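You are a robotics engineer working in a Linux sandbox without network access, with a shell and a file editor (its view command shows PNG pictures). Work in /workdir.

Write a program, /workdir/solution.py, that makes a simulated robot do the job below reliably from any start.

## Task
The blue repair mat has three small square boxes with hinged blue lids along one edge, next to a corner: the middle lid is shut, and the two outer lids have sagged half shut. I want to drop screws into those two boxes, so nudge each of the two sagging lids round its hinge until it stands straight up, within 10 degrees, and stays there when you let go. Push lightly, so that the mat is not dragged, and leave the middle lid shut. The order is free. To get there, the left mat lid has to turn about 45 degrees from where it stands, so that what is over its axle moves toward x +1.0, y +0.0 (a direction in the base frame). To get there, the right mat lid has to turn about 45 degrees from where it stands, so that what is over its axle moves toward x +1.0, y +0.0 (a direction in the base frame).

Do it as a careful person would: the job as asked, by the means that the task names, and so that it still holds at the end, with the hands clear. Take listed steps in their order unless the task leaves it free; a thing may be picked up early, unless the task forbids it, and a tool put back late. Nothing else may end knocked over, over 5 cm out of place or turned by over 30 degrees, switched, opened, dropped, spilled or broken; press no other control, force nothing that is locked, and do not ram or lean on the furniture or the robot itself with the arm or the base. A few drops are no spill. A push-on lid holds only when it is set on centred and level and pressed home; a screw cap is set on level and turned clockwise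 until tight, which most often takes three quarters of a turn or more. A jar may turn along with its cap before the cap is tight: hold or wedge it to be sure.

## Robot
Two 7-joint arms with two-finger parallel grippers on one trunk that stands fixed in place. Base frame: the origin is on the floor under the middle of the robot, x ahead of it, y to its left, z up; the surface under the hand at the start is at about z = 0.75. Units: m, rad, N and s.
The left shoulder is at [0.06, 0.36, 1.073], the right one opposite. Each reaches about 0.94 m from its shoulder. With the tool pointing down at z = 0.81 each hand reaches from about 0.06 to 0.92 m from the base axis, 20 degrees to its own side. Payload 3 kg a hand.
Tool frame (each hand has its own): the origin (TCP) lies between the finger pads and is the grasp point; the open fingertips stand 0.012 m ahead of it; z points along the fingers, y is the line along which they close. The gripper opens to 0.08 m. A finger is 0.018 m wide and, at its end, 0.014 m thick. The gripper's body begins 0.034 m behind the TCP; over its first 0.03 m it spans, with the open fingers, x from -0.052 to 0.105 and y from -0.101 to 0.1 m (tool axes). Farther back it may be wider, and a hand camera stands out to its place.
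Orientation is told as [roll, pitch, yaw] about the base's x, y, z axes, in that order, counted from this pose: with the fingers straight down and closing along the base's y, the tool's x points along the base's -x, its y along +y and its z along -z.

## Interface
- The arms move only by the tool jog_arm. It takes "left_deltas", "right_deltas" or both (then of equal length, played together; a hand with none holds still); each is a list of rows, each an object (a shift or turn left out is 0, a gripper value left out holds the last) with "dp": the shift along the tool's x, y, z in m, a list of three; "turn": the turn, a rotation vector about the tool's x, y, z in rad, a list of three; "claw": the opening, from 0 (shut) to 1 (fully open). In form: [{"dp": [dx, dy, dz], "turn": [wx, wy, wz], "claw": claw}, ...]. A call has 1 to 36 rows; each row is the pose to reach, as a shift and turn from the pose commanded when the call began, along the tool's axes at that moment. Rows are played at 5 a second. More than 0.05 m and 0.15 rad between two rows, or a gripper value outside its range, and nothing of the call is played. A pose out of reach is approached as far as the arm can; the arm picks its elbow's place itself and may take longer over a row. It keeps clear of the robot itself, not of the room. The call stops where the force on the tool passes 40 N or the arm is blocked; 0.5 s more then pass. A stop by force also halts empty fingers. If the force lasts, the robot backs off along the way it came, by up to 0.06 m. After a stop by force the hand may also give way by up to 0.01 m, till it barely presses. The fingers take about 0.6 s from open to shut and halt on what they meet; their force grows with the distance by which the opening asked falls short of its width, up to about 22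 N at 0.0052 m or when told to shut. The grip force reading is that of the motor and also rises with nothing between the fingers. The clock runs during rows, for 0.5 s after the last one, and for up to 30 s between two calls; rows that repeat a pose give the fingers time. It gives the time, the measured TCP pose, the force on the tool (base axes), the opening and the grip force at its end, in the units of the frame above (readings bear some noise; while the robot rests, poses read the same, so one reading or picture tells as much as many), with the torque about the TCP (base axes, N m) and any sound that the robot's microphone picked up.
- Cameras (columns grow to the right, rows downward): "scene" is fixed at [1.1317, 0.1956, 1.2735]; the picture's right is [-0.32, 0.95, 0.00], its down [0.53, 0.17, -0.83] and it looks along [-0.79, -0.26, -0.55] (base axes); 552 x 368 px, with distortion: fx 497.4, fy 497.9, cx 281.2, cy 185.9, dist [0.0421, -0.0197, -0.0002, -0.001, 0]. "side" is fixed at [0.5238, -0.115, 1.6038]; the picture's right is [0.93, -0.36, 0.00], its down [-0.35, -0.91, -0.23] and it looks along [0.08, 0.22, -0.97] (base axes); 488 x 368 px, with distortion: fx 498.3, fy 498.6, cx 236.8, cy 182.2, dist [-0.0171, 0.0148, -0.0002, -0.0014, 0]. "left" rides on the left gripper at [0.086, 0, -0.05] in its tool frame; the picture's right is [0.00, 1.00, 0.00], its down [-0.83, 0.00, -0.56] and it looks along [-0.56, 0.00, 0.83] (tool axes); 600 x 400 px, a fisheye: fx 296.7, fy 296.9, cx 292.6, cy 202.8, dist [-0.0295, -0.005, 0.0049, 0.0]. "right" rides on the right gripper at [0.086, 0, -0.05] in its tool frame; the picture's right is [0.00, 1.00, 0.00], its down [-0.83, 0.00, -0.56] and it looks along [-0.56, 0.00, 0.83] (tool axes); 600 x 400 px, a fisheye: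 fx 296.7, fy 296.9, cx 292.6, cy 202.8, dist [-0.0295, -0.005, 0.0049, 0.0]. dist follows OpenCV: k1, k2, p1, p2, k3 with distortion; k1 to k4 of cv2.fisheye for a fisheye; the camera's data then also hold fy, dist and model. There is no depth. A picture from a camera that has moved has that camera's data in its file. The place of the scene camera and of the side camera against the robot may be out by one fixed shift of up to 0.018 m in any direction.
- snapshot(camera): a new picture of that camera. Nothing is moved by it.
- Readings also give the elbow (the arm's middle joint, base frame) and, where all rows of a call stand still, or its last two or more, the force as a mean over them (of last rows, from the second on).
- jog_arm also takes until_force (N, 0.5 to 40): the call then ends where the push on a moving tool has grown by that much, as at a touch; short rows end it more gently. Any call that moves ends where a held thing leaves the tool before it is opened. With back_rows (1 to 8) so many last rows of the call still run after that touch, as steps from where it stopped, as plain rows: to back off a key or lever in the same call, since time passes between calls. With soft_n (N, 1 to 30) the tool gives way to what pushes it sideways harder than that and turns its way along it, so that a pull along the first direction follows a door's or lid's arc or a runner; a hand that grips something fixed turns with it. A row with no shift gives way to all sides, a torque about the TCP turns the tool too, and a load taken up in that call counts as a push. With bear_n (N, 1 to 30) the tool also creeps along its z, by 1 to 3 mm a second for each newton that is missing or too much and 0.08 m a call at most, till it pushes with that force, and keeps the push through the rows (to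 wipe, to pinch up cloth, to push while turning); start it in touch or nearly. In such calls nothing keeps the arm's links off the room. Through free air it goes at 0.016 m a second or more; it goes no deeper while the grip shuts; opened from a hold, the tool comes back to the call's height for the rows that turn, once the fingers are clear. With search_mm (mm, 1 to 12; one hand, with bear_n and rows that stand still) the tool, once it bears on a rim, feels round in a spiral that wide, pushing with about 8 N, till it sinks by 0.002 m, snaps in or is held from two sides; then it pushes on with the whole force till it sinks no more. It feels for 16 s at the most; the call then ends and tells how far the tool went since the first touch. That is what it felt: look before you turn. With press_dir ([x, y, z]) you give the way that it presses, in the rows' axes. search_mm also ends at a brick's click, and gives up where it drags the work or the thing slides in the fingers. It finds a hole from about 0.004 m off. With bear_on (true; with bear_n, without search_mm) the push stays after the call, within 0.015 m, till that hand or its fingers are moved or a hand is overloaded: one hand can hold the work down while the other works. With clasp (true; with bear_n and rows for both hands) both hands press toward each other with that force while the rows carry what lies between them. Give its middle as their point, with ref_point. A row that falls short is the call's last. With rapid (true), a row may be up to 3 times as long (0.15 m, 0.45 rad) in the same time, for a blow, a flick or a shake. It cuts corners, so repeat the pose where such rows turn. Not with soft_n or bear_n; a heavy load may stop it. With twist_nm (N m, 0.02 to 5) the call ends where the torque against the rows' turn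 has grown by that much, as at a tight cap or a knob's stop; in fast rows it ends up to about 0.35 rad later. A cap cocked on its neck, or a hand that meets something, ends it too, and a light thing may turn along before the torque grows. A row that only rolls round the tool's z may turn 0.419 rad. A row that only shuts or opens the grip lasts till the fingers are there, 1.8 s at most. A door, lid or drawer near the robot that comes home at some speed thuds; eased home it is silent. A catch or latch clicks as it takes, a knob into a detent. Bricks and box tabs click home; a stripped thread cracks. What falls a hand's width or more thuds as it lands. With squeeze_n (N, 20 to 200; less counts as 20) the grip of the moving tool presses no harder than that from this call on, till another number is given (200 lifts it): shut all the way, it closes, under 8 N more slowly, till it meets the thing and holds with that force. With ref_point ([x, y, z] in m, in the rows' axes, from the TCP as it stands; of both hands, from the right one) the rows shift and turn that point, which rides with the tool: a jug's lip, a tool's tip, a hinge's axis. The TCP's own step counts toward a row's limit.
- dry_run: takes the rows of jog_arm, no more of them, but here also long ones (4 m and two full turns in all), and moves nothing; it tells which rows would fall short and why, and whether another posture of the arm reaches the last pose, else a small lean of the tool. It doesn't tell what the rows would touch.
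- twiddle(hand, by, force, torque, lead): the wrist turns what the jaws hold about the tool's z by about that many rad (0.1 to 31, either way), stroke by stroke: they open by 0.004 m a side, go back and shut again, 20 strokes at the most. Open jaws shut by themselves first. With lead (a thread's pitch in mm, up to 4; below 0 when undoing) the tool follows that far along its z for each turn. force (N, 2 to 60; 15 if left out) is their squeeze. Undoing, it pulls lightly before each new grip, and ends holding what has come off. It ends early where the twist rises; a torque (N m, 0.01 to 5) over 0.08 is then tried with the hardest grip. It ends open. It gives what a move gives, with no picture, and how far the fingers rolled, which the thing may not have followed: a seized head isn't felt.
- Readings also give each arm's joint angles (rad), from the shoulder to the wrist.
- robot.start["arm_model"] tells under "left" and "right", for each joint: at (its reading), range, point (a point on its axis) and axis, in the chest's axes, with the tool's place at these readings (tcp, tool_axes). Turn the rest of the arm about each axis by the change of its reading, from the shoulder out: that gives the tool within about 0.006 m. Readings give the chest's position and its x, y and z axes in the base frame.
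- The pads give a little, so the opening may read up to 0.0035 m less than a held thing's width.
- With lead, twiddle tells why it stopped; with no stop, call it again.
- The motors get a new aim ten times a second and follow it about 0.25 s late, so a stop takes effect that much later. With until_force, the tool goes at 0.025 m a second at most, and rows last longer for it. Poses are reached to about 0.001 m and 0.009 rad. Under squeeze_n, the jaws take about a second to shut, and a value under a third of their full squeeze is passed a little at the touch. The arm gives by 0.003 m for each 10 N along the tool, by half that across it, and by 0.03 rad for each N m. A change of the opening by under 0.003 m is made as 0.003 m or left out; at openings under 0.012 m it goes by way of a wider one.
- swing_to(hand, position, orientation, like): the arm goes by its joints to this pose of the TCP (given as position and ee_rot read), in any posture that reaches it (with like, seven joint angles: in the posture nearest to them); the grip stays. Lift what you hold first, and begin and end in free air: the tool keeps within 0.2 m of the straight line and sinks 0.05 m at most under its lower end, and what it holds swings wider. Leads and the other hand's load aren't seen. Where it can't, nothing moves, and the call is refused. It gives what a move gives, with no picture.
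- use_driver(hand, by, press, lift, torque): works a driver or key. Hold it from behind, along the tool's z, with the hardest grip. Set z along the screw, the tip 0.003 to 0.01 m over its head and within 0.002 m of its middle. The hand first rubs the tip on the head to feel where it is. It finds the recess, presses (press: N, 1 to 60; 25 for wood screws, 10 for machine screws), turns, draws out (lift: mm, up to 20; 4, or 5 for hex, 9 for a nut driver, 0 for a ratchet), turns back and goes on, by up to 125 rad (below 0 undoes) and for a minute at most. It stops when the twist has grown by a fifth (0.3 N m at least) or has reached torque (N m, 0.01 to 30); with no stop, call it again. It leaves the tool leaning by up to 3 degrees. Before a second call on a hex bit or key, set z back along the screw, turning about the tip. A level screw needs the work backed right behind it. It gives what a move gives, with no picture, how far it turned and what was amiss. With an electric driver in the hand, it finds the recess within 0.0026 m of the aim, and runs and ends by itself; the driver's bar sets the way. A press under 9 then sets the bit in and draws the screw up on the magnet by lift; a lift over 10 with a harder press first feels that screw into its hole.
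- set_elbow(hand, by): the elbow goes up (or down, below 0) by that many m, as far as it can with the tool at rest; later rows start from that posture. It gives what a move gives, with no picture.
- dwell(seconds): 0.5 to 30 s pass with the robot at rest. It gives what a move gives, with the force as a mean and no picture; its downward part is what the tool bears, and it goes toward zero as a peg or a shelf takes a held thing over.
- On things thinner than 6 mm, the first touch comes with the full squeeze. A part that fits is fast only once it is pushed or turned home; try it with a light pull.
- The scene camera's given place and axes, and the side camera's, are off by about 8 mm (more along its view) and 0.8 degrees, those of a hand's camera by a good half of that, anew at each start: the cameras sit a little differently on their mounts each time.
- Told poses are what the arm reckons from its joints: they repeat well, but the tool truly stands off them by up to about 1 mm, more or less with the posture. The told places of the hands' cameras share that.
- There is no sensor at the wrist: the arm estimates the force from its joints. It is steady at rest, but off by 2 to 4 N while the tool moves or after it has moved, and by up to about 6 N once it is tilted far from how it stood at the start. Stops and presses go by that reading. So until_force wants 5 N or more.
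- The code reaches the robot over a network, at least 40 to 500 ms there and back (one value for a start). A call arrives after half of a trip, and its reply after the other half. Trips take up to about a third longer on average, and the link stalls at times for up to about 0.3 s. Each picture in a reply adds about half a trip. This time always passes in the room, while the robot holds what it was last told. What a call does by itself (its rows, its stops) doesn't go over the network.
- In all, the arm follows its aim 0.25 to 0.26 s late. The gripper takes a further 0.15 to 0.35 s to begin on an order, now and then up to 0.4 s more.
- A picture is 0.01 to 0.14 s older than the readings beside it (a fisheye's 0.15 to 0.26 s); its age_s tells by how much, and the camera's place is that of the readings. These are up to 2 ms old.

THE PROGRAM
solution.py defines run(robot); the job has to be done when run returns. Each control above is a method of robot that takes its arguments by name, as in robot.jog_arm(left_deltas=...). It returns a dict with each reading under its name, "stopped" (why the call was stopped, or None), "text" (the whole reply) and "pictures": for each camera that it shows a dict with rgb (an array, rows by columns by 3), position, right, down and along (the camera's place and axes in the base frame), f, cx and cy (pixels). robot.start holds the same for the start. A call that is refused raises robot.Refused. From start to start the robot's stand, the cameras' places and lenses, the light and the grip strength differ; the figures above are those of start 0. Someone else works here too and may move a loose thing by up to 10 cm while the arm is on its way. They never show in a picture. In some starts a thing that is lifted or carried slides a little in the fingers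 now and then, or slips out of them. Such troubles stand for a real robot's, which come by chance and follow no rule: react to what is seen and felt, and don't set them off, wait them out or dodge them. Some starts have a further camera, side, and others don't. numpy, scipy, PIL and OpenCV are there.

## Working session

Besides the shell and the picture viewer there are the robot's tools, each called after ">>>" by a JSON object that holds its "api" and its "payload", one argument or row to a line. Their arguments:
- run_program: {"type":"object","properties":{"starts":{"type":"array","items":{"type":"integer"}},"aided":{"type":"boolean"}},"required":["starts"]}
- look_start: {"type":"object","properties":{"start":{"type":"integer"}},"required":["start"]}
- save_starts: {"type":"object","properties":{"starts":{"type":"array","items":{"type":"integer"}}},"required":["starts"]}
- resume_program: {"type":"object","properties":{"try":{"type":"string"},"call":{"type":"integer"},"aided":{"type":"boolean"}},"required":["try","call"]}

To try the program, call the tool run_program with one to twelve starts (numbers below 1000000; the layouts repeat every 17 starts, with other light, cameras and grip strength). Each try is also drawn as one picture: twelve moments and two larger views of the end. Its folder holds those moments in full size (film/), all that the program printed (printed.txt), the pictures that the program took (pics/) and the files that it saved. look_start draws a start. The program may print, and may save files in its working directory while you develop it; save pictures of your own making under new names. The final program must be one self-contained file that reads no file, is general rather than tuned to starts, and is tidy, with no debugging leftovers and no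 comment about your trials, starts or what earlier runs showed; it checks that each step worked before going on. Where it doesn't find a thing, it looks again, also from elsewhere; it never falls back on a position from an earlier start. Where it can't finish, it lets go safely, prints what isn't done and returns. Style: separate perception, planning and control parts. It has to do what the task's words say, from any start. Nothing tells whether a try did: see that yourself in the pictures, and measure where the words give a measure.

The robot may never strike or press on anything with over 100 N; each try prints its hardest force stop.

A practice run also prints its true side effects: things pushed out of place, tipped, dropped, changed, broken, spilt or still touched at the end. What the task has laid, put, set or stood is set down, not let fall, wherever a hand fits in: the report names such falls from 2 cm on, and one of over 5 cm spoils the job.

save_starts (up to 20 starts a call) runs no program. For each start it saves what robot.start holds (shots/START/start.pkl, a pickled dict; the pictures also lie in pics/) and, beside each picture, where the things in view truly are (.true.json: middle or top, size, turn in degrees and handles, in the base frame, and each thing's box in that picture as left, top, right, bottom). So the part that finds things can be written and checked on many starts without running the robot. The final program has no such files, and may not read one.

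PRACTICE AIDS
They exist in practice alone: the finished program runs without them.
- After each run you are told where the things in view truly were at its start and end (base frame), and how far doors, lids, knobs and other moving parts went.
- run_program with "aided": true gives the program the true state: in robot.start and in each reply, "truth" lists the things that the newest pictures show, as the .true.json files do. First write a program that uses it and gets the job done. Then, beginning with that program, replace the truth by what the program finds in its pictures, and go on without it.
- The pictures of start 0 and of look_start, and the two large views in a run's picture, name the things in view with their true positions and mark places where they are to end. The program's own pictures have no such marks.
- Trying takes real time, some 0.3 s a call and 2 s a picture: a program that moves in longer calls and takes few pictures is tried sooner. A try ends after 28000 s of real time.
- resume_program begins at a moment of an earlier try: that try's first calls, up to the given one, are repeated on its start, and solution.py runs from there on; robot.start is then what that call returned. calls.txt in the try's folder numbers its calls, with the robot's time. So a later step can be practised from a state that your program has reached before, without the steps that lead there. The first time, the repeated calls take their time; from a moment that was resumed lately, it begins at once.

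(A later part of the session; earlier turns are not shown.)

View /tmp/m.png

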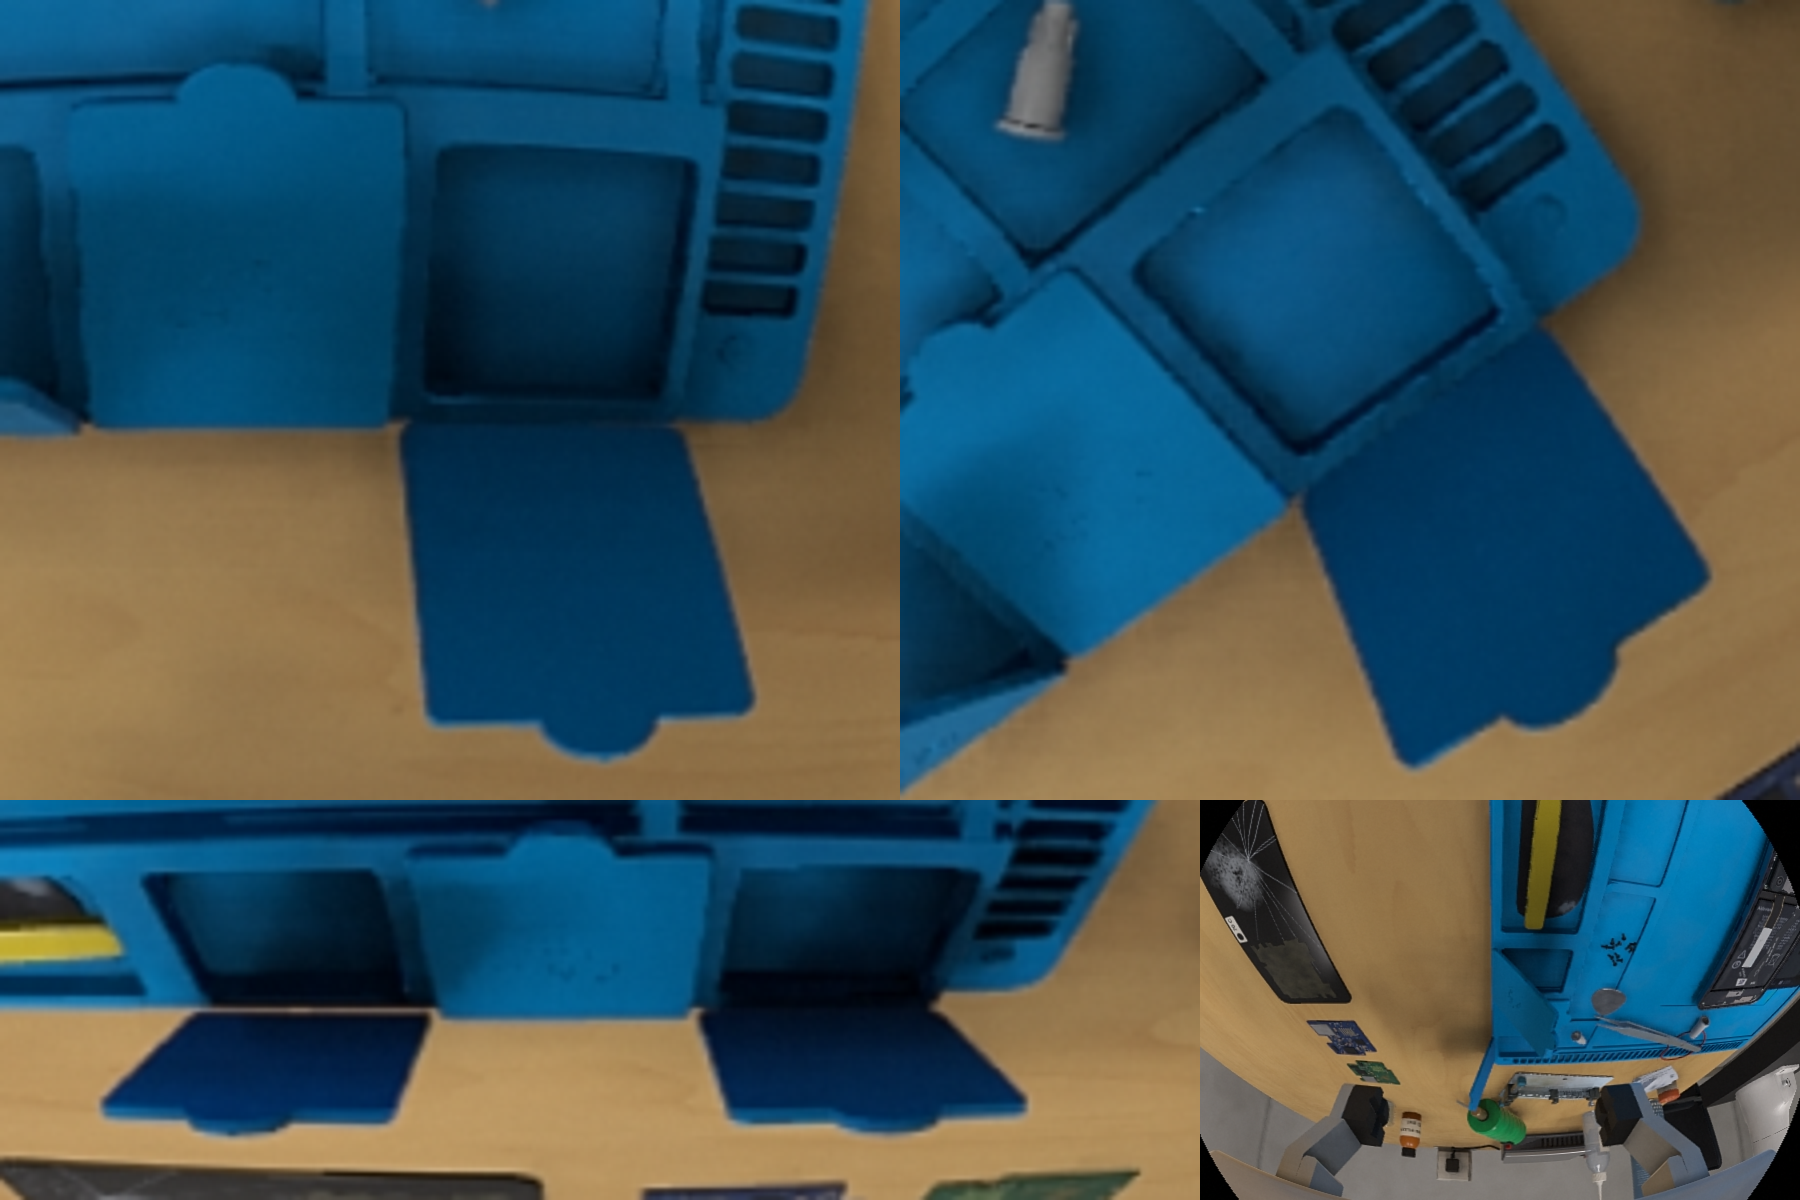

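```bash
cd /workdir; cat > dev/calib.py <<'E'
import pickle,glob,sys,numpy as np,cv2
from scipy import ndimage as ndi
from scipy.optimize import least_squares
from scipy.spatial.transform import Rotation as Rot
names='w Lb Lt tw t toff sp xe ze x2 z2 xm zm ye zl'.split()
S0=dict(w=.039,Lb=.044,Lt=.049,tw=.015,t=.002,toff=0,sp=.0423,xe=0,ze=-.001,x2=0,z2=-.001,xm=0,zm=.001,ye=.084,zl=-.005)
class Cam:
    def __init__(s,p):
        s.p=np.array(p['position']);s.R=Rot.from_matrix(np.array([p['right'],p['down'],p['along']]).T).as_matrix()
        s.f=np.array([p['f'],p['fy']]);s.c=np.array([p['cx'],p['cy']]);s.k=np.array(p['dist']);s.rgb=p['rgb']
        im=cv2.GaussianBlur(p['rgb'].astype(np.float32),(0,0),0.7)
        b=(im[...,2]-im[...,0])/(im[...,2]+im[...,0]+12)
        s.b=b
        m=cv2.resize(b,None,fx=2,fy=2,interpolation=cv2.INTER_LINEAR)>0.3
        m=cv2.morphologyEx(m.astype(np.uint8),cv2.MORPH_CLOSE,np.ones((7,7),np.uint8))
        m=ndi.binary_fill_holes(m)
        s.sdf=np.where(m,.5-ndi.distance_transform_edt(m),ndi.distance_transform_edt(~m)-.5)/2
    def local(s,P,mt):
        return ((P-s.p)@s.R-mt[:3])@Rot.from_rotvec(mt[3:]).as_matrix()
    def proj(s,P,mt):
        q=s.local(P,mt);r=np.hypot(q[:,0],q[:,1]);th=np.arctan2(r,q[:,2]);t2=th*th
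        d=th*(1+t2*(s.k[0]+t2*(s.k[1]+t2*(s.k[2]+t2*s.k[3]))))
        return q[:,:2]*(d/np.maximum(r,1e-9))[:,None]*s.f+s.c
    def d(s,uv): return ndi.map_coordinates(s.sdf,[uv[:,1]*2+.5,uv[:,0]*2+.5],order=1,mode='nearest')
def lid(S,y,a):
    h=S['w']/2;tw=S['tw']/2;Lb=S['Lb'];dl=S['Lt']-Lb
    out=[]
    for o in ([(0,-h),(Lb,-h),(Lb,h),(0,h)],[(Lb,-tw),(Lb+.75*dl,-tw*.6),(Lb+dl,0),(Lb+.75*dl,tw*.6),(Lb,tw)]):
        out.append(np.array([[-r*np.cos(a)+n*np.sin(a),y+v,r*np.sin(a)+n*np.cos(a)] for n in (S['toff']-S['t']/2,S['toff']+S['t']/2) for r,v in o]))
    return out
def parts(S,ang):
    P=lid(S,-S['sp'],ang[0])+lid(S,S['sp'],ang[1])
    segs=np.array([[S['x2'],-.16,S['z2']],[S['x2'],-.07,S['z2']],[S['xe'],-.06,S['ze']],[S['xe'],-.024,S['ze']],[S['xe'],.024,S['ze']],[S['xe'],.06,S['ze']],[S['xm'],-.017,S['zm']],[S['xm'],.017,S['zm']],[-.08,S['ye'],S['zl']],[-.012,S['ye'],S['zl']]])
    mat=np.array([[0,-.16,0],[0,S['ye'],0],[-.09,S['ye'],0],[-.09,-.16,0]])
    return P+[segs,mat]
def world(P,pose): return P@Rot.from_rotvec([0,0,pose[3]]).as_matrix().T+pose[:3]
def select(cam,S,ang,pose,mt):
    P=parts(S,ang);off=np.cumsum([0]+[len(p) for p in P]);V=np.vstack(P)
    q=cam.local(world(V,pose),mt);g=(q[:,:2]/np.maximum(q[:,2:],.01)*300).astype(np.float32)
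    hulls={k:cv2.convexHull(g[off[k]:off[k+1]],returnPoints=False).ravel()+off[k] for k in (0,1,2,3,5)}
    W=[];own=[]
    for k in range(5):
        E=zip(hulls[k],np.roll(hulls[k],1)) if k<4 else [(off[4]+i,off[4]+i+1) for i in range(0,10,2)]
        for i,j in E:
            n=int(np.linalg.norm(V[i]-V[j])/.002)
            for s in (np.arange(n)+.5)/max(n,1):
                w=np.zeros(len(V));w[i]=1-s;w[j]=s;W.append(w);own.append(k)
    W=np.array(W);own=np.array(own);X=world(W@V,pose);q=cam.local(X,mt);gp=q[:,:2]/q[:,2:]*300;uv=cam.proj(X,mt)
    ok=(uv[:,0]>40)&(uv[:,0]<560)&(uv[:,1]>5)&(uv[:,1]<cam.c[1]+82)&(q[:,2]>.02)
    for k,h in hulls.items():
        dd=np.array([cv2.pointPolygonTest(g[h],(float(a),float(b)),True) for a,b in gp])
        if k==5: ok&=(own==4)|(dd<-4)
        elif k in(1,3): ok&=(own==k)|(dd<-1)
        else: ok&=(own==k)|(dd<np.where(own==4,-4,-1))
    return W[ok],own[ok]
if __name__=='__main__':
    runs=[]
    for d in sys.argv[1:]:
        V=[]
        for tag,r,last in pickle.load(open(d+'/log.pkl','rb')):
            if 'right' not in r['pictures'] or last['right_width']<.07 or tag in('side',): continue
            T={t['name']:t for t in r['truth']}
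            if 'left mat lid' not in T or 'right mat lid' not in T: continue
            V.append((tag,Cam(r['pictures']['right']),np.radians([T['right mat lid']['now'],T['left mat lid']['now']])))
            piv=(np.array(T['left mat lid']['pivot'])+T['right mat lid']['pivot'])/2
        runs.append((piv,V))
    ns=len(names)
    x=np.zeros(ns+10*len(runs));x[:ns]=[S0[n] for n in names];x0=x.copy()
    sig=np.r_[[.003]*ns,np.tile([.0003]*3+[.003]+[.004]*3+[.008]*3,len(runs))]
    sig[names.index('toff')]=.0003
    def unpack(x,i): 
        y=x[ns+10*i:ns+10*i+10];return dict(zip(names,x[:ns])),np.r_[runs[i][0]+y[:3],y[3]],y[4:]
    for it,sc in enumerate([6,3,1.5,1,1]):
        sel=[[select(c,unpack(x,i)[0],a,*unpack(x,i)[1:]) for _,c,a in V] for i,(p,V) in enumerate(runs)]
        def res(x,split=False):
            out=[]
            for i,(p,V) in enumerate(runs):
                S,pose,mt=unpack(x,i)
                for (tag,c,a),(W,own) in zip(V,sel[i]):
                    out.append(c.d(c.proj(world(W@np.vstack(parts(S,a)),pose),mt)))
            if split: return out
            r=np.concatenate(out);r=np.sign(r)*sc*np.sqrt(np.log1p((r/sc)**2))*.3
            return np.r_[r,(x-x0)/sig]
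        z=least_squares(lambda z:res(x+z*sig),np.zeros(len(x)),diff_step=None,max_nfev=15);x=x+z.x*sig
        print(it,z.cost)
    print({n:round(v*1000,2) for n,v in zip(names,x[:ns])})
    out=res(x,True);k=0;tiles=[]
    for i,(p,V) in enumerate(runs):
        S,pose,mt=unpack(x,i);print(np.round(x[ns+10*i:ns+10*i+10]*1000,1))
        for (tag,c,a),(W,own) in zip(V,sel[i]):
            r=out[k];k+=1;print('  ',tag,len(r),'rms',np.round(np.sqrt(np.mean(np.minimum(r*r,9))),2),[np.round(np.median(r[own==o]),2) if (own==o).any() else None for o in range(5)])
            im=cv2.resize(c.rgb,None,fx=2,fy=2,interpolation=cv2.INTER_CUBIC)
            for u,v in c.proj(world(W@np.vstack(parts(S,a)),pose),mt): cv2.circle(im,(int(round(u*2+.5)),int(round(v*2+.5))),1,(255,0,0),-1)
            tiles.append(im[220:620,300:900])
    t=tiles[-9:];cv2.imwrite('/tmp/m.png',np.vstack([np.hstack(t[i:i+3]) for i in (0,3,6)])[...,::-1])
E
time python3 dev/calib.py runs/002_start0 runs/003_start* | sed 's/np.float64//g'
```

```text
0 58.86260354954906
1 55.24004667294292
2 50.44027844028456
3 45.340052839148434
4 45.34523482572309
{'w': (40.15), 'Lb': (45.6), 'Lt': (50.62), 'tw': (15.51), 't': (1.02), 'toff': (0.07), 'sp': (42.12), 'xe': (-0.0), 'ze': (-1.0), 'x2': (-0.18), 'z2': (-1.68), 'xm': (-0.07), 'zm': (0.51), 'ye': (83.35), 'zl': (-5.08)}
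[-0.   0.   0.   0.1 -5.8 -1.9  3.  -7.6  0.2 -4. ]
   high 96 rms 0.41 [None, None, None, None, (0.13)]
   top 85 rms 0.53 [None, None, None, None, (-0.4)]
   low 29 rms 0.32 [None, None, None, None, (-0.3)]
   after 124 rms 0.38 [(-0.97), None, (0.19), None, (0.0)]
   after10 124 rms 0.39 [(-0.79), None, (0.32), None, (0.05)]
[ 0.1 -0.4 -0.   0.   0.9  0.5  0.  -1.6  2.4  5.6]
   high 96 rms 0.17 [None, None, None, None, (0.07)]
   steep 93 rms 0.29 [None, None, None, None, (0.23)]
   low 204 rms 0.34 [(0.36), (0.4), (0.27), (0.31), (0.05)]
   lowR 198 rms 0.27 [(0.05), (0.24), (0.23), (0.21), (0.08)]
   steep 93 rms 0.41 [None, None, None, None, (-0.38)]
   steep 152 rms 0.22 [None, None, (-0.19), (-0.13), (-0.01)]
   steep2 157 rms 0.46 [None, None, (-0.75), (-0.07), (-0.07)]
   steepR 130 rms 0.41 [None, None, (-0.58), None, (0.31)]
   steepL 130 rms 0.53 [None, None, (-0.31), (-0.55), (-0.4)]
   low 210 rms 0.53 [(0.29), (-0.75), (0.18), (0.3), (0.13)]
   mid 209 rms 0.52 [(0.02), (-0.26), (-0.17), (-1.24), (0.01)]
[-0.   0.1  0.3  0.6  0.7 -4.2  3.  -1.1  3.   1.2]
   high 96 rms 0.2 [None, None, None, None, (-0.04)]
   steep 93 rms 0.17 [None, None, None, None, (0.01)]
   low 206 rms 0.4 [(0.22), (0.29), (0.09), (-0.07), (0.33)]
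   lowR 199 rms 0.44 [(0.14), (-0.01), (-0.27), (-0.18), (-0.28)]
   steep 93 rms 0.21 [None, None, None, None, (0.03)]
   steep 216 rms 0.29 [(-0.14), (-0.12), (-0.26), (0.23), (0.02)]
   steep2 144 rms 0.69 [None, None, (-1.0), (-0.1), (-0.23)]
   steepR 176 rms 0.61 [(-0.08), (0.07), (-0.17), None, (0.39)]
   steepL 166 rms 0.45 [(0.01), None, (-0.16), (0.4), (-0.03)]
   low 180 rms 0.53 [(0.27), None, (-0.15), None, (0.2)]
   mid 218 rms 0.66 [(0.0), (-0.32), (-0.3), (-1.02), (-0.46)]
[-0.1 -0.1  0.1  0.1  1.2 -5.  -6.6 -1.  -3.8 -8.4]
   high 96 rms 0.34 [None, None, None, None, (0.33)]
   steep 94 rms 0.25 [None, None, None, None, (-0.01)]
   low 204 rms 0.57 [(0.87), (0.16), (0.73), (0.05), (-0.0)]
   lowR 198 rms 0.5 [(0.52), (0.18), (0.14), (0.06), (-0.1)]
   steep 94 rms 0.21 [None, None, None, None, (-0.09)]
   steep 212 rms 0.33 [(0.15), (0.24), (0.18), (0.12), (0.23)]
   steep2 146 rms 0.51 [None, None, (-0.41), (0.3), (0.02)]
   steepR 179 rms 0.26 [(-0.16), (-0.38), (0.02), None, (-0.0)]
   steepL 176 rms 0.41 [(0.18), (-0.55), (-0.13), (-0.38), (-0.14)]
   low 192 rms 0.52 [(0.3), (0.41), (0.1), None, (-0.09)]
   mid 218 rms 0.56 [(0.27), (0.5), (-0.0), (-0.91), (0.23)]
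real	0m28.916s
user	0m34.264s
sys	0m0.559s
```

View /tmp/m.png

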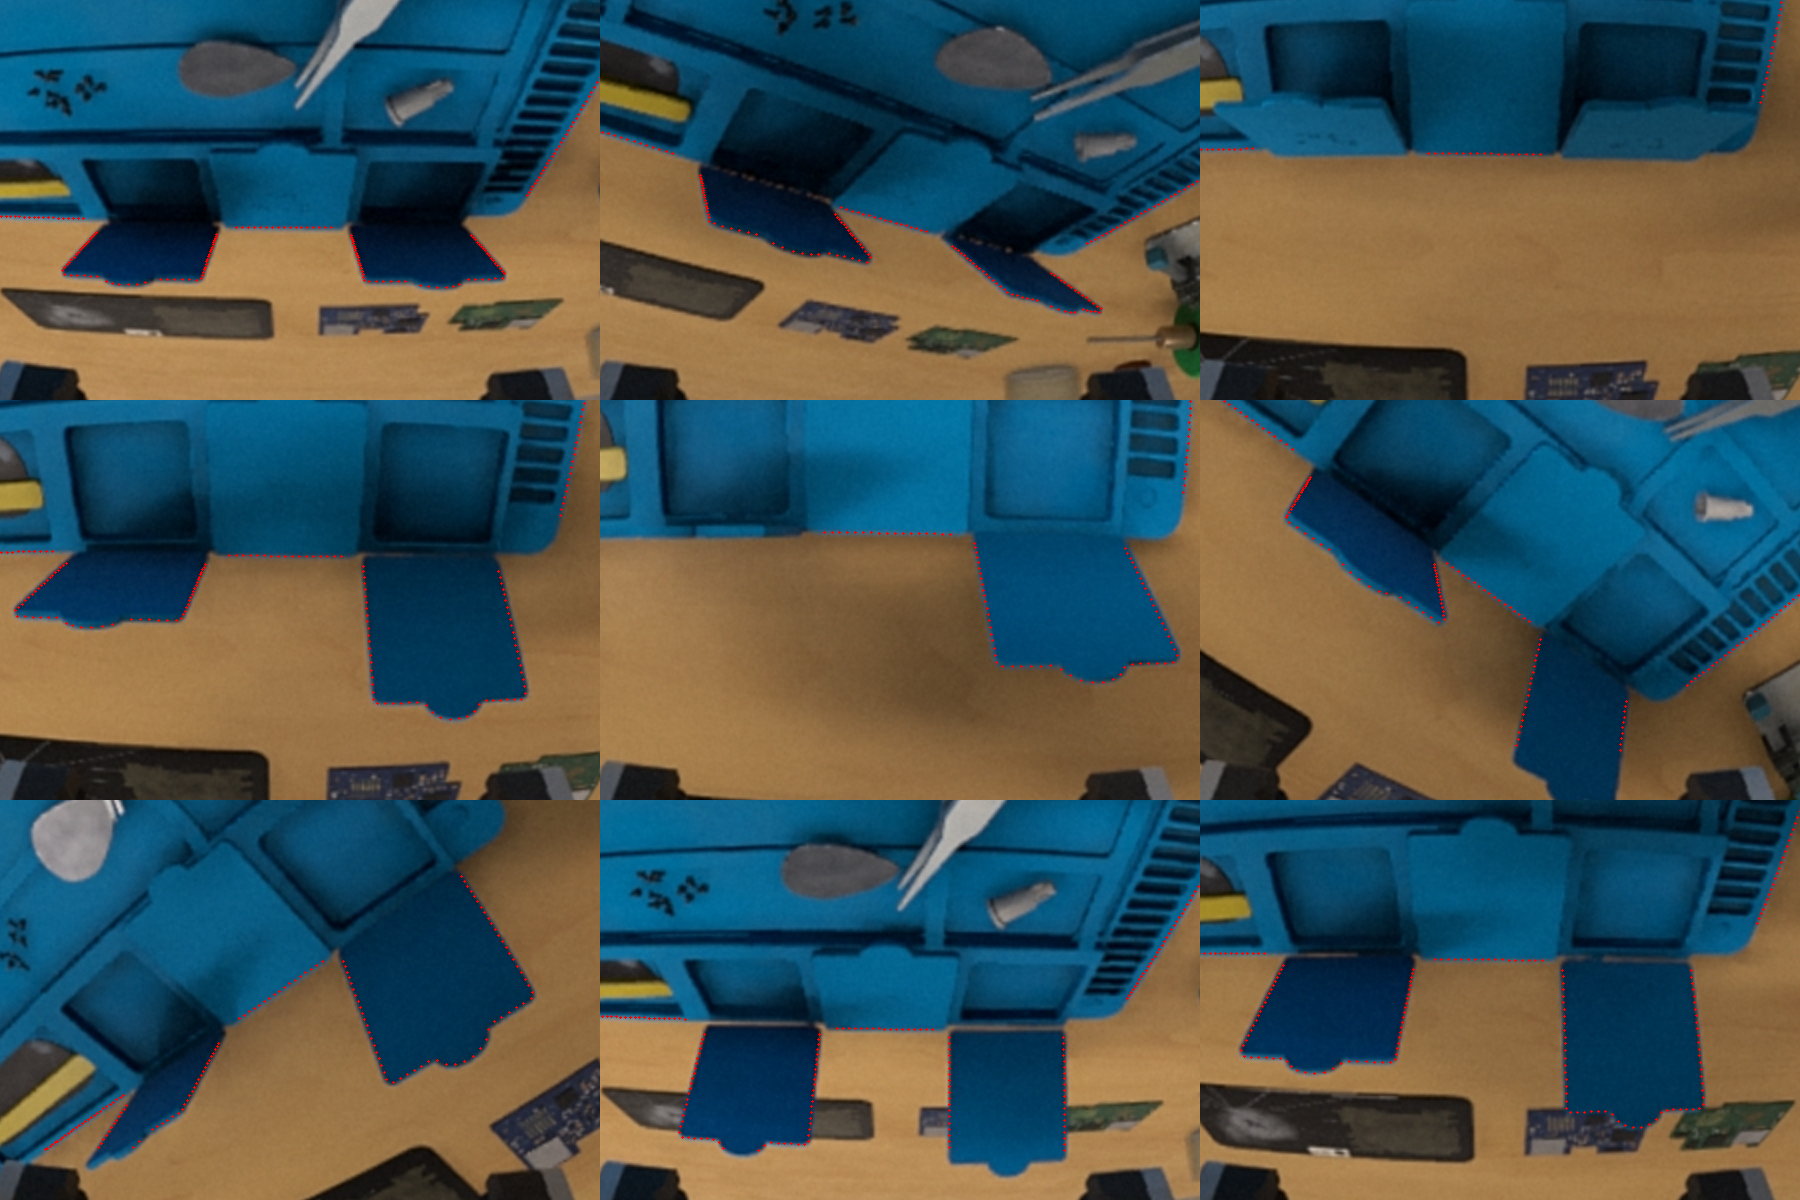

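>>> {"api": "save_starts", "payload": {
  "starts": [17,18,19,20,21,22,23,24,25,26,27,28,29,30,31,32,33,34,35,36]
}}

```text
shots/17: start.pkl, pics/000_scene.true.json, pics/000_right.true.json, pics/000_left.true.json, pics/000_side.true.json
shots/18: start.pkl, pics/000_scene.true.json, pics/000_right.true.json, pics/000_left.true.json, pics/000_side.true.json
shots/19: start.pkl, pics/000_scene.true.json, pics/000_right.true.json, pics/000_left.true.json, pics/000_side.true.json
shots/20: start.pkl, pics/000_scene.true.json, pics/000_right.true.json, pics/000_left.true.json, pics/000_side.true.json
shots/21: start.pkl, pics/000_scene.true.json, pics/000_right.true.json, pics/000_left.true.json, pics/000_side.true.json
shots/22: start.pkl, pics/000_scene.true.json, pics/000_right.true.json, pics/000_left.true.json, pics/000_side.true.json
shots/23: start.pkl, pics/000_scene.true.json, pics/000_right.true.json, pics/000_left.true.json, pics/000_side.true.json
shots/24: start.pkl, pics/000_scene.true.json, pics/000_right.true.json, pics/000_left.true.json, pics/000_side.true.json
shots/25: start.pkl, pics/000_scene.true.json, pics/000_right.true.json, pics/000_left.true.json, pics/000_side.true.json
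shots/26: start.pkl, pics/000_scene.true.json, pics/000_right.true.json, pics/000_left.true.json, pics/000_side.true.json
shots/27: start.pkl, pics/000_scene.true.json, pics/000_right.true.json, pics/000_left.true.json, pics/000_side.true.json
shots/28: start.pkl, pics/000_scene.true.json, pics/000_right.true.json, pics/000_left.true.json, pics/000_side.true.json
shots/29: start.pkl, pics/000_scene.true.json, pics/000_right.true.json, pics/000_left.true.json, pics/000_side.true.json
shots/30: start.pkl, pics/000_scene.true.json, pics/000_right.true.json, pics/000_left.true.json, pics/000_side.true.json
shots/31: start.pkl, pics/000_scene.true.json, pics/000_right.true.json, pics/000_left.true.json, pics/000_side.true.json
shots/32: start.pkl, pics/000_scene.true.json, pics/000_right.true.json, pics/000_left.true.json, pics/000_side.true.json
shots/33: start.pkl, pics/000_scene.true.json, pics/000_right.true.json, pics/000_left.true.json, pics/000_side.true.json
shots/34: start.pkl, pics/000_scene.true.json, pics/000_right.true.json, pics/000_left.true.json, pics/000_side.true.json
shots/35: start.pkl, pics/000_scene.true.json, pics/000_right.true.json, pics/000_left.true.json, pics/000_side.true.json
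shots/36: start.pkl, pics/000_scene.true.json, pics/000_right.true.json, pics/000_left.true.json, pics/000_side.true.json
```

```bash
cd /workdir; cat > /tmp/a.py <<'E'
import pickle,json,glob,numpy as np,cv2
tiles=[]
for s in range(37):
    d=pickle.load(open(f'shots/{s}/start.pkl','rb'))
    th={}
    for f in glob.glob(f'shots/{s}/pics/*.true.json'):
        for t in json.load(open(f))['things']: th[t['name']]=t
    p=d['pictures']['right'];im=cv2.GaussianBlur(p['rgb'].astype(np.float32),(0,0),.7)
    b=(im[...,2]-im[...,0])/(im[...,2]+im[...,0]+12)
    m=(b>.3)&(im[...,2]>im[...,1]);w=b<-.12
    print(s,len(d['pictures']),th['left mat lid']['pivot'],th['left mat lid']['now'],d['left_position'],d['right_position'],p['f'],p['cx'],p['cy'],p['rgb'].shape[:2],'mat',np.median(im[m],0).round(),np.percentile(b[m],[5,50]).round(2),'wood',np.median(b[w]).round(2))
    t=p['rgb'].copy();e=cv2.morphologyEx(m.astype(np.uint8),cv2.MORPH_GRADIENT,np.ones((3,3)))>0;t[e]=(255,0,0)
    tiles.append(cv2.resize(t,(300,200),interpolation=cv2.INTER_AREA))
cv2.imwrite('/tmp/m.png',np.vstack([np.hstack(tiles[i:i+6]) for i in range(1,37,6)])[...,::-1])
E
python3 /tmp/a.py
```

```text
0 4 [0.709, 0.058, 0.759] 45.0 [0.5469, 0.2558, 1.0074] [0.6249, -0.2619, 0.9914] 296.7 292.6 202.8 (400, 600) mat [  8. 119. 175.] [0.61 0.85] wood -0.29
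1 4 [0.659, 0.059, 0.759] 45.0 [0.4976, 0.2805, 1.0465] [0.6009, -0.3018, 0.9727] 296.7 292.6 202.8 (400, 600) mat [  4.  95. 139.] [0.62 0.86] wood -0.28
2 4 [0.659, 0.009, 0.759] 45.0 [0.5225, 0.2211, 1.0417] [0.5471, -0.3247, 1.019] 296.7 292.6 202.8 (400, 600) mat [  8. 120. 176.] [0.59 0.85] wood -0.29
3 4 [0.709, 0.059, 0.759] 45.0 [0.5091, 0.281, 0.9407] [0.531, -0.1888, 0.9829] 296.7 292.6 202.8 (400, 600) mat [ 10. 116. 171.] [0.6  0.83] wood -0.3
4 4 [0.659, 0.058, 0.759] 45.0 [0.5076, 0.2883, 0.9644] [0.5604, -0.2189, 1.0449] 296.7 292.6 202.8 (400, 600) mat [  9. 115. 169.] [0.57 0.84] wood -0.29
5 4 [0.659, 0.008, 0.759] 45.0 [0.4887, 0.176, 0.9569] [0.4753, -0.2747, 0.9849] 296.7 292.6 202.8 (400, 600) mat [ 17. 144. 207.] [0.6  0.79] wood -0.27
6 4 [0.709, 0.058, 0.759] 45.0 [0.5329, 0.2562, 0.9412] [0.5456, -0.1705, 0.9829] 296.7 292.6 202.8 (400, 600) mat [  9. 126. 199.] [0.56 0.86] wood -0.22
7 4 [0.659, 0.058, 0.759] 45.0 [0.6056, 0.2518, 1.0217] [0.585, -0.2594, 0.9583] 296.7 292.6 202.8 (400, 600) mat [  9. 109. 153.] [0.62 0.82] wood -0.35
8 4 [0.659, 0.009, 0.759] 45.0 [0.6079, 0.1539, 0.9689] [0.482, -0.2312, 0.9636] 296.7 292.6 202.8 (400, 600) mat [  7. 112. 172.] [0.57 0.86] wood -0.25
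9 4 [0.709, 0.058, 0.759] 45.0 [0.46, 0.2535, 1.0428] [0.5666, -0.2813, 0.9848] 296.7 292.6 202.8 (400, 600) mat [  5.  97. 142.] [0.61 0.85] wood -0.3
10 4 [0.659, 0.058, 0.759] 45.0 [0.5591, 0.2068, 1.0168] [0.5658, -0.1852, 0.9821] 296.7 292.6 202.8 (400, 600) mat [  8.  92. 130.] [0.61 0.81] wood -0.36
11 4 [0.659, 0.008, 0.759] 45.0 [0.5324, 0.1695, 1.0333] [0.5083, -0.2832, 0.9857] 296.7 292.6 202.8 (400, 600) mat [  8. 121. 187.] [0.58 0.86] wood -0.24
12 4 [0.659, 0.058, 0.759] 45.0 [0.4907, 0.1862, 1.0071] [0.6244, -0.262, 1.0208] 296.7 292.6 202.8 (400, 600) mat [  7. 114. 178.] [0.55 0.87] wood -0.22
13 4 [0.659, 0.008, 0.759] 45.0 [0.5198, 0.1392, 1.0221] [0.5424, -0.2197, 1.0401] 296.7 292.6 202.8 (400, 600) mat [ 12. 127. 186.] [0.57 0.82] wood -0.28
14 4 [0.659, 0.008, 0.759] 45.0 [0.5776, 0.2374, 0.9573] [0.4955, -0.2405, 1.0356] 296.7 292.6 202.8 (400, 600) mat [  9. 106. 158.] [0.57 0.83] wood -0.31
15 4 [0.659, 0.009, 0.759] 45.0 [0.5905, 0.2247, 0.9466] [0.5148, -0.2464, 1.0095] 296.7 292.6 202.8 (400, 600) mat [ 10. 114. 168.] [0.6  0.83] wood -0.3
16 4 [0.659, 0.008, 0.759] 45.0 [0.6443, 0.2424, 0.9393] [0.5591, -0.2566, 1.0136] 296.7 292.6 202.8 (400, 600) mat [  9. 125. 188.] [0.61 0.84] wood -0.27
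17 4 [0.709, 0.059, 0.759] 45.0 [0.6216, 0.2131, 1.0053] [0.5664, -0.2143, 0.9605] 296.7 292.6 202.8 (400, 600) mat [  9. 114. 166.] [0.6  0.83] wood -0.32
18 4 [0.659, 0.058, 0.759] 45.0 [0.5366, 0.1937, 1.0123] [0.4801, -0.2287, 1.0143] 296.7 292.6 202.8 (400, 600) mat [  8. 106. 153.] [0.61 0.83] wood -0.31
19 4 [0.659, 0.009, 0.759] 45.0 [0.4976, 0.226, 1.0326] [0.6317, -0.2371, 1.0292] 296.7 292.6 202.8 (400, 600) mat [  5.  91. 145.] [0.64 0.86] wood -0.26
20 4 [0.709, 0.059, 0.759] 45.0 [0.4865, 0.1878, 1.0197] [0.5596, -0.1858, 0.9637] 296.7 292.6 202.8 (400, 600) mat [ 12. 144. 226.] [0.58 0.85] wood -0.22
21 4 [0.659, 0.058, 0.759] 45.0 [0.5812, 0.3266, 1.0201] [0.5129, -0.1719, 0.9847] 296.7 292.6 202.8 (400, 600) mat [  6. 101. 157.] [0.59 0.86] wood -0.25
22 4 [0.659, 0.008, 0.759] 45.0 [0.469, 0.2252, 1.0328] [0.5818, -0.2732, 0.9576] 296.7 292.6 202.8 (400, 600) mat [ 10. 128. 193.] [0.61 0.85] wood -0.27
23 4 [0.709, 0.058, 0.759] 45.0 [0.5923, 0.3278, 0.9386] [0.5154, -0.1602, 1.0396] 296.7 292.6 202.8 (400, 600) mat [ 12. 128. 193.] [0.55 0.83] wood -0.27
24 4 [0.659, 0.058, 0.759] 45.0 [0.57, 0.2757, 1.0342] [0.532, -0.207, 1.0056] 296.7 292.6 202.8 (400, 600) mat [ 10. 118. 175.] [0.61 0.82] wood -0.25
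25 4 [0.659, 0.009, 0.759] 45.0 [0.5783, 0.2134, 0.9843] [0.4963, -0.2736, 0.9846] 296.7 292.6 202.8 (400, 600) mat [  8. 116. 177.] [0.59 0.85] wood -0.28
26 4 [0.709, 0.058, 0.759] 45.0 [0.5001, 0.1707, 0.9755] [0.5504, -0.2168, 1.0324] 296.7 292.6 202.8 (400, 600) mat [ 19. 171. 245.] [0.57 0.81] wood -0.26
27 4 [0.659, 0.059, 0.759] 45.0 [0.5777, 0.2639, 0.968] [0.6225, -0.2913, 1.0481] 296.7 292.6 202.8 (400, 600) mat [  7. 105. 155.] [0.57 0.85] wood -0.32
28 4 [0.659, 0.008, 0.759] 45.0 [0.5449, 0.2221, 0.9939] [0.5366, -0.3115, 1.0334] 296.7 292.6 202.8 (400, 600) mat [  6. 108. 170.] [0.58 0.87] wood -0.25
29 4 [0.659, 0.059, 0.759] 45.0 [0.4848, 0.2686, 0.959] [0.5076, -0.1582, 0.9757] 296.7 292.6 202.8 (400, 600) mat [ 14. 148. 220.] [0.55 0.82] wood -0.24
30 4 [0.659, 0.008, 0.759] 45.0 [0.5332, 0.1673, 1.0221] [0.4996, -0.1853, 0.9663] 296.7 292.6 202.8 (400, 600) mat [ 15. 138. 194.] [0.57 0.8 ] wood -0.29
31 4 [0.659, 0.009, 0.759] 45.0 [0.5443, 0.2194, 1.0182] [0.5988, -0.3042, 0.9386] 296.7 292.6 202.8 (400, 600) mat [  8. 118. 180.] [0.64 0.85] wood -0.27
32 4 [0.659, 0.008, 0.759] 45.0 [0.4869, 0.2298, 1.0187] [0.6018, -0.3248, 1.0223] 296.7 292.6 202.8 (400, 600) mat [  7. 100. 142.] [0.59 0.83] wood -0.33
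33 4 [0.659, 0.008, 0.759] 45.0 [0.6277, 0.22, 0.9729] [0.624, -0.2338, 0.98] 296.7 292.6 202.8 (400, 600) mat [  8.  96. 140.] [0.64 0.82] wood -0.33
34 4 [0.709, 0.058, 0.759] 45.0 [0.6053, 0.3073, 0.9642] [0.5234, -0.1976, 0.9767] 296.7 292.6 202.8 (400, 600) mat [ 13. 135. 188.] [0.56 0.81] wood -0.3
35 4 [0.659, 0.058, 0.759] 45.0 [0.5076, 0.179, 1.0339] [0.4994, -0.2162, 0.9603] 296.7 292.6 202.8 (400, 600) mat [ 12. 137. 198.] [0.6  0.83] wood -0.28
36 4 [0.659, 0.008, 0.759] 45.0 [0.5938, 0.1914, 1.0174] [0.4749, -0.227, 0.9746] 296.7 292.6 202.8 (400, 600) mat [  9. 132. 203.] [0.58 0.86] wood -0.24
```

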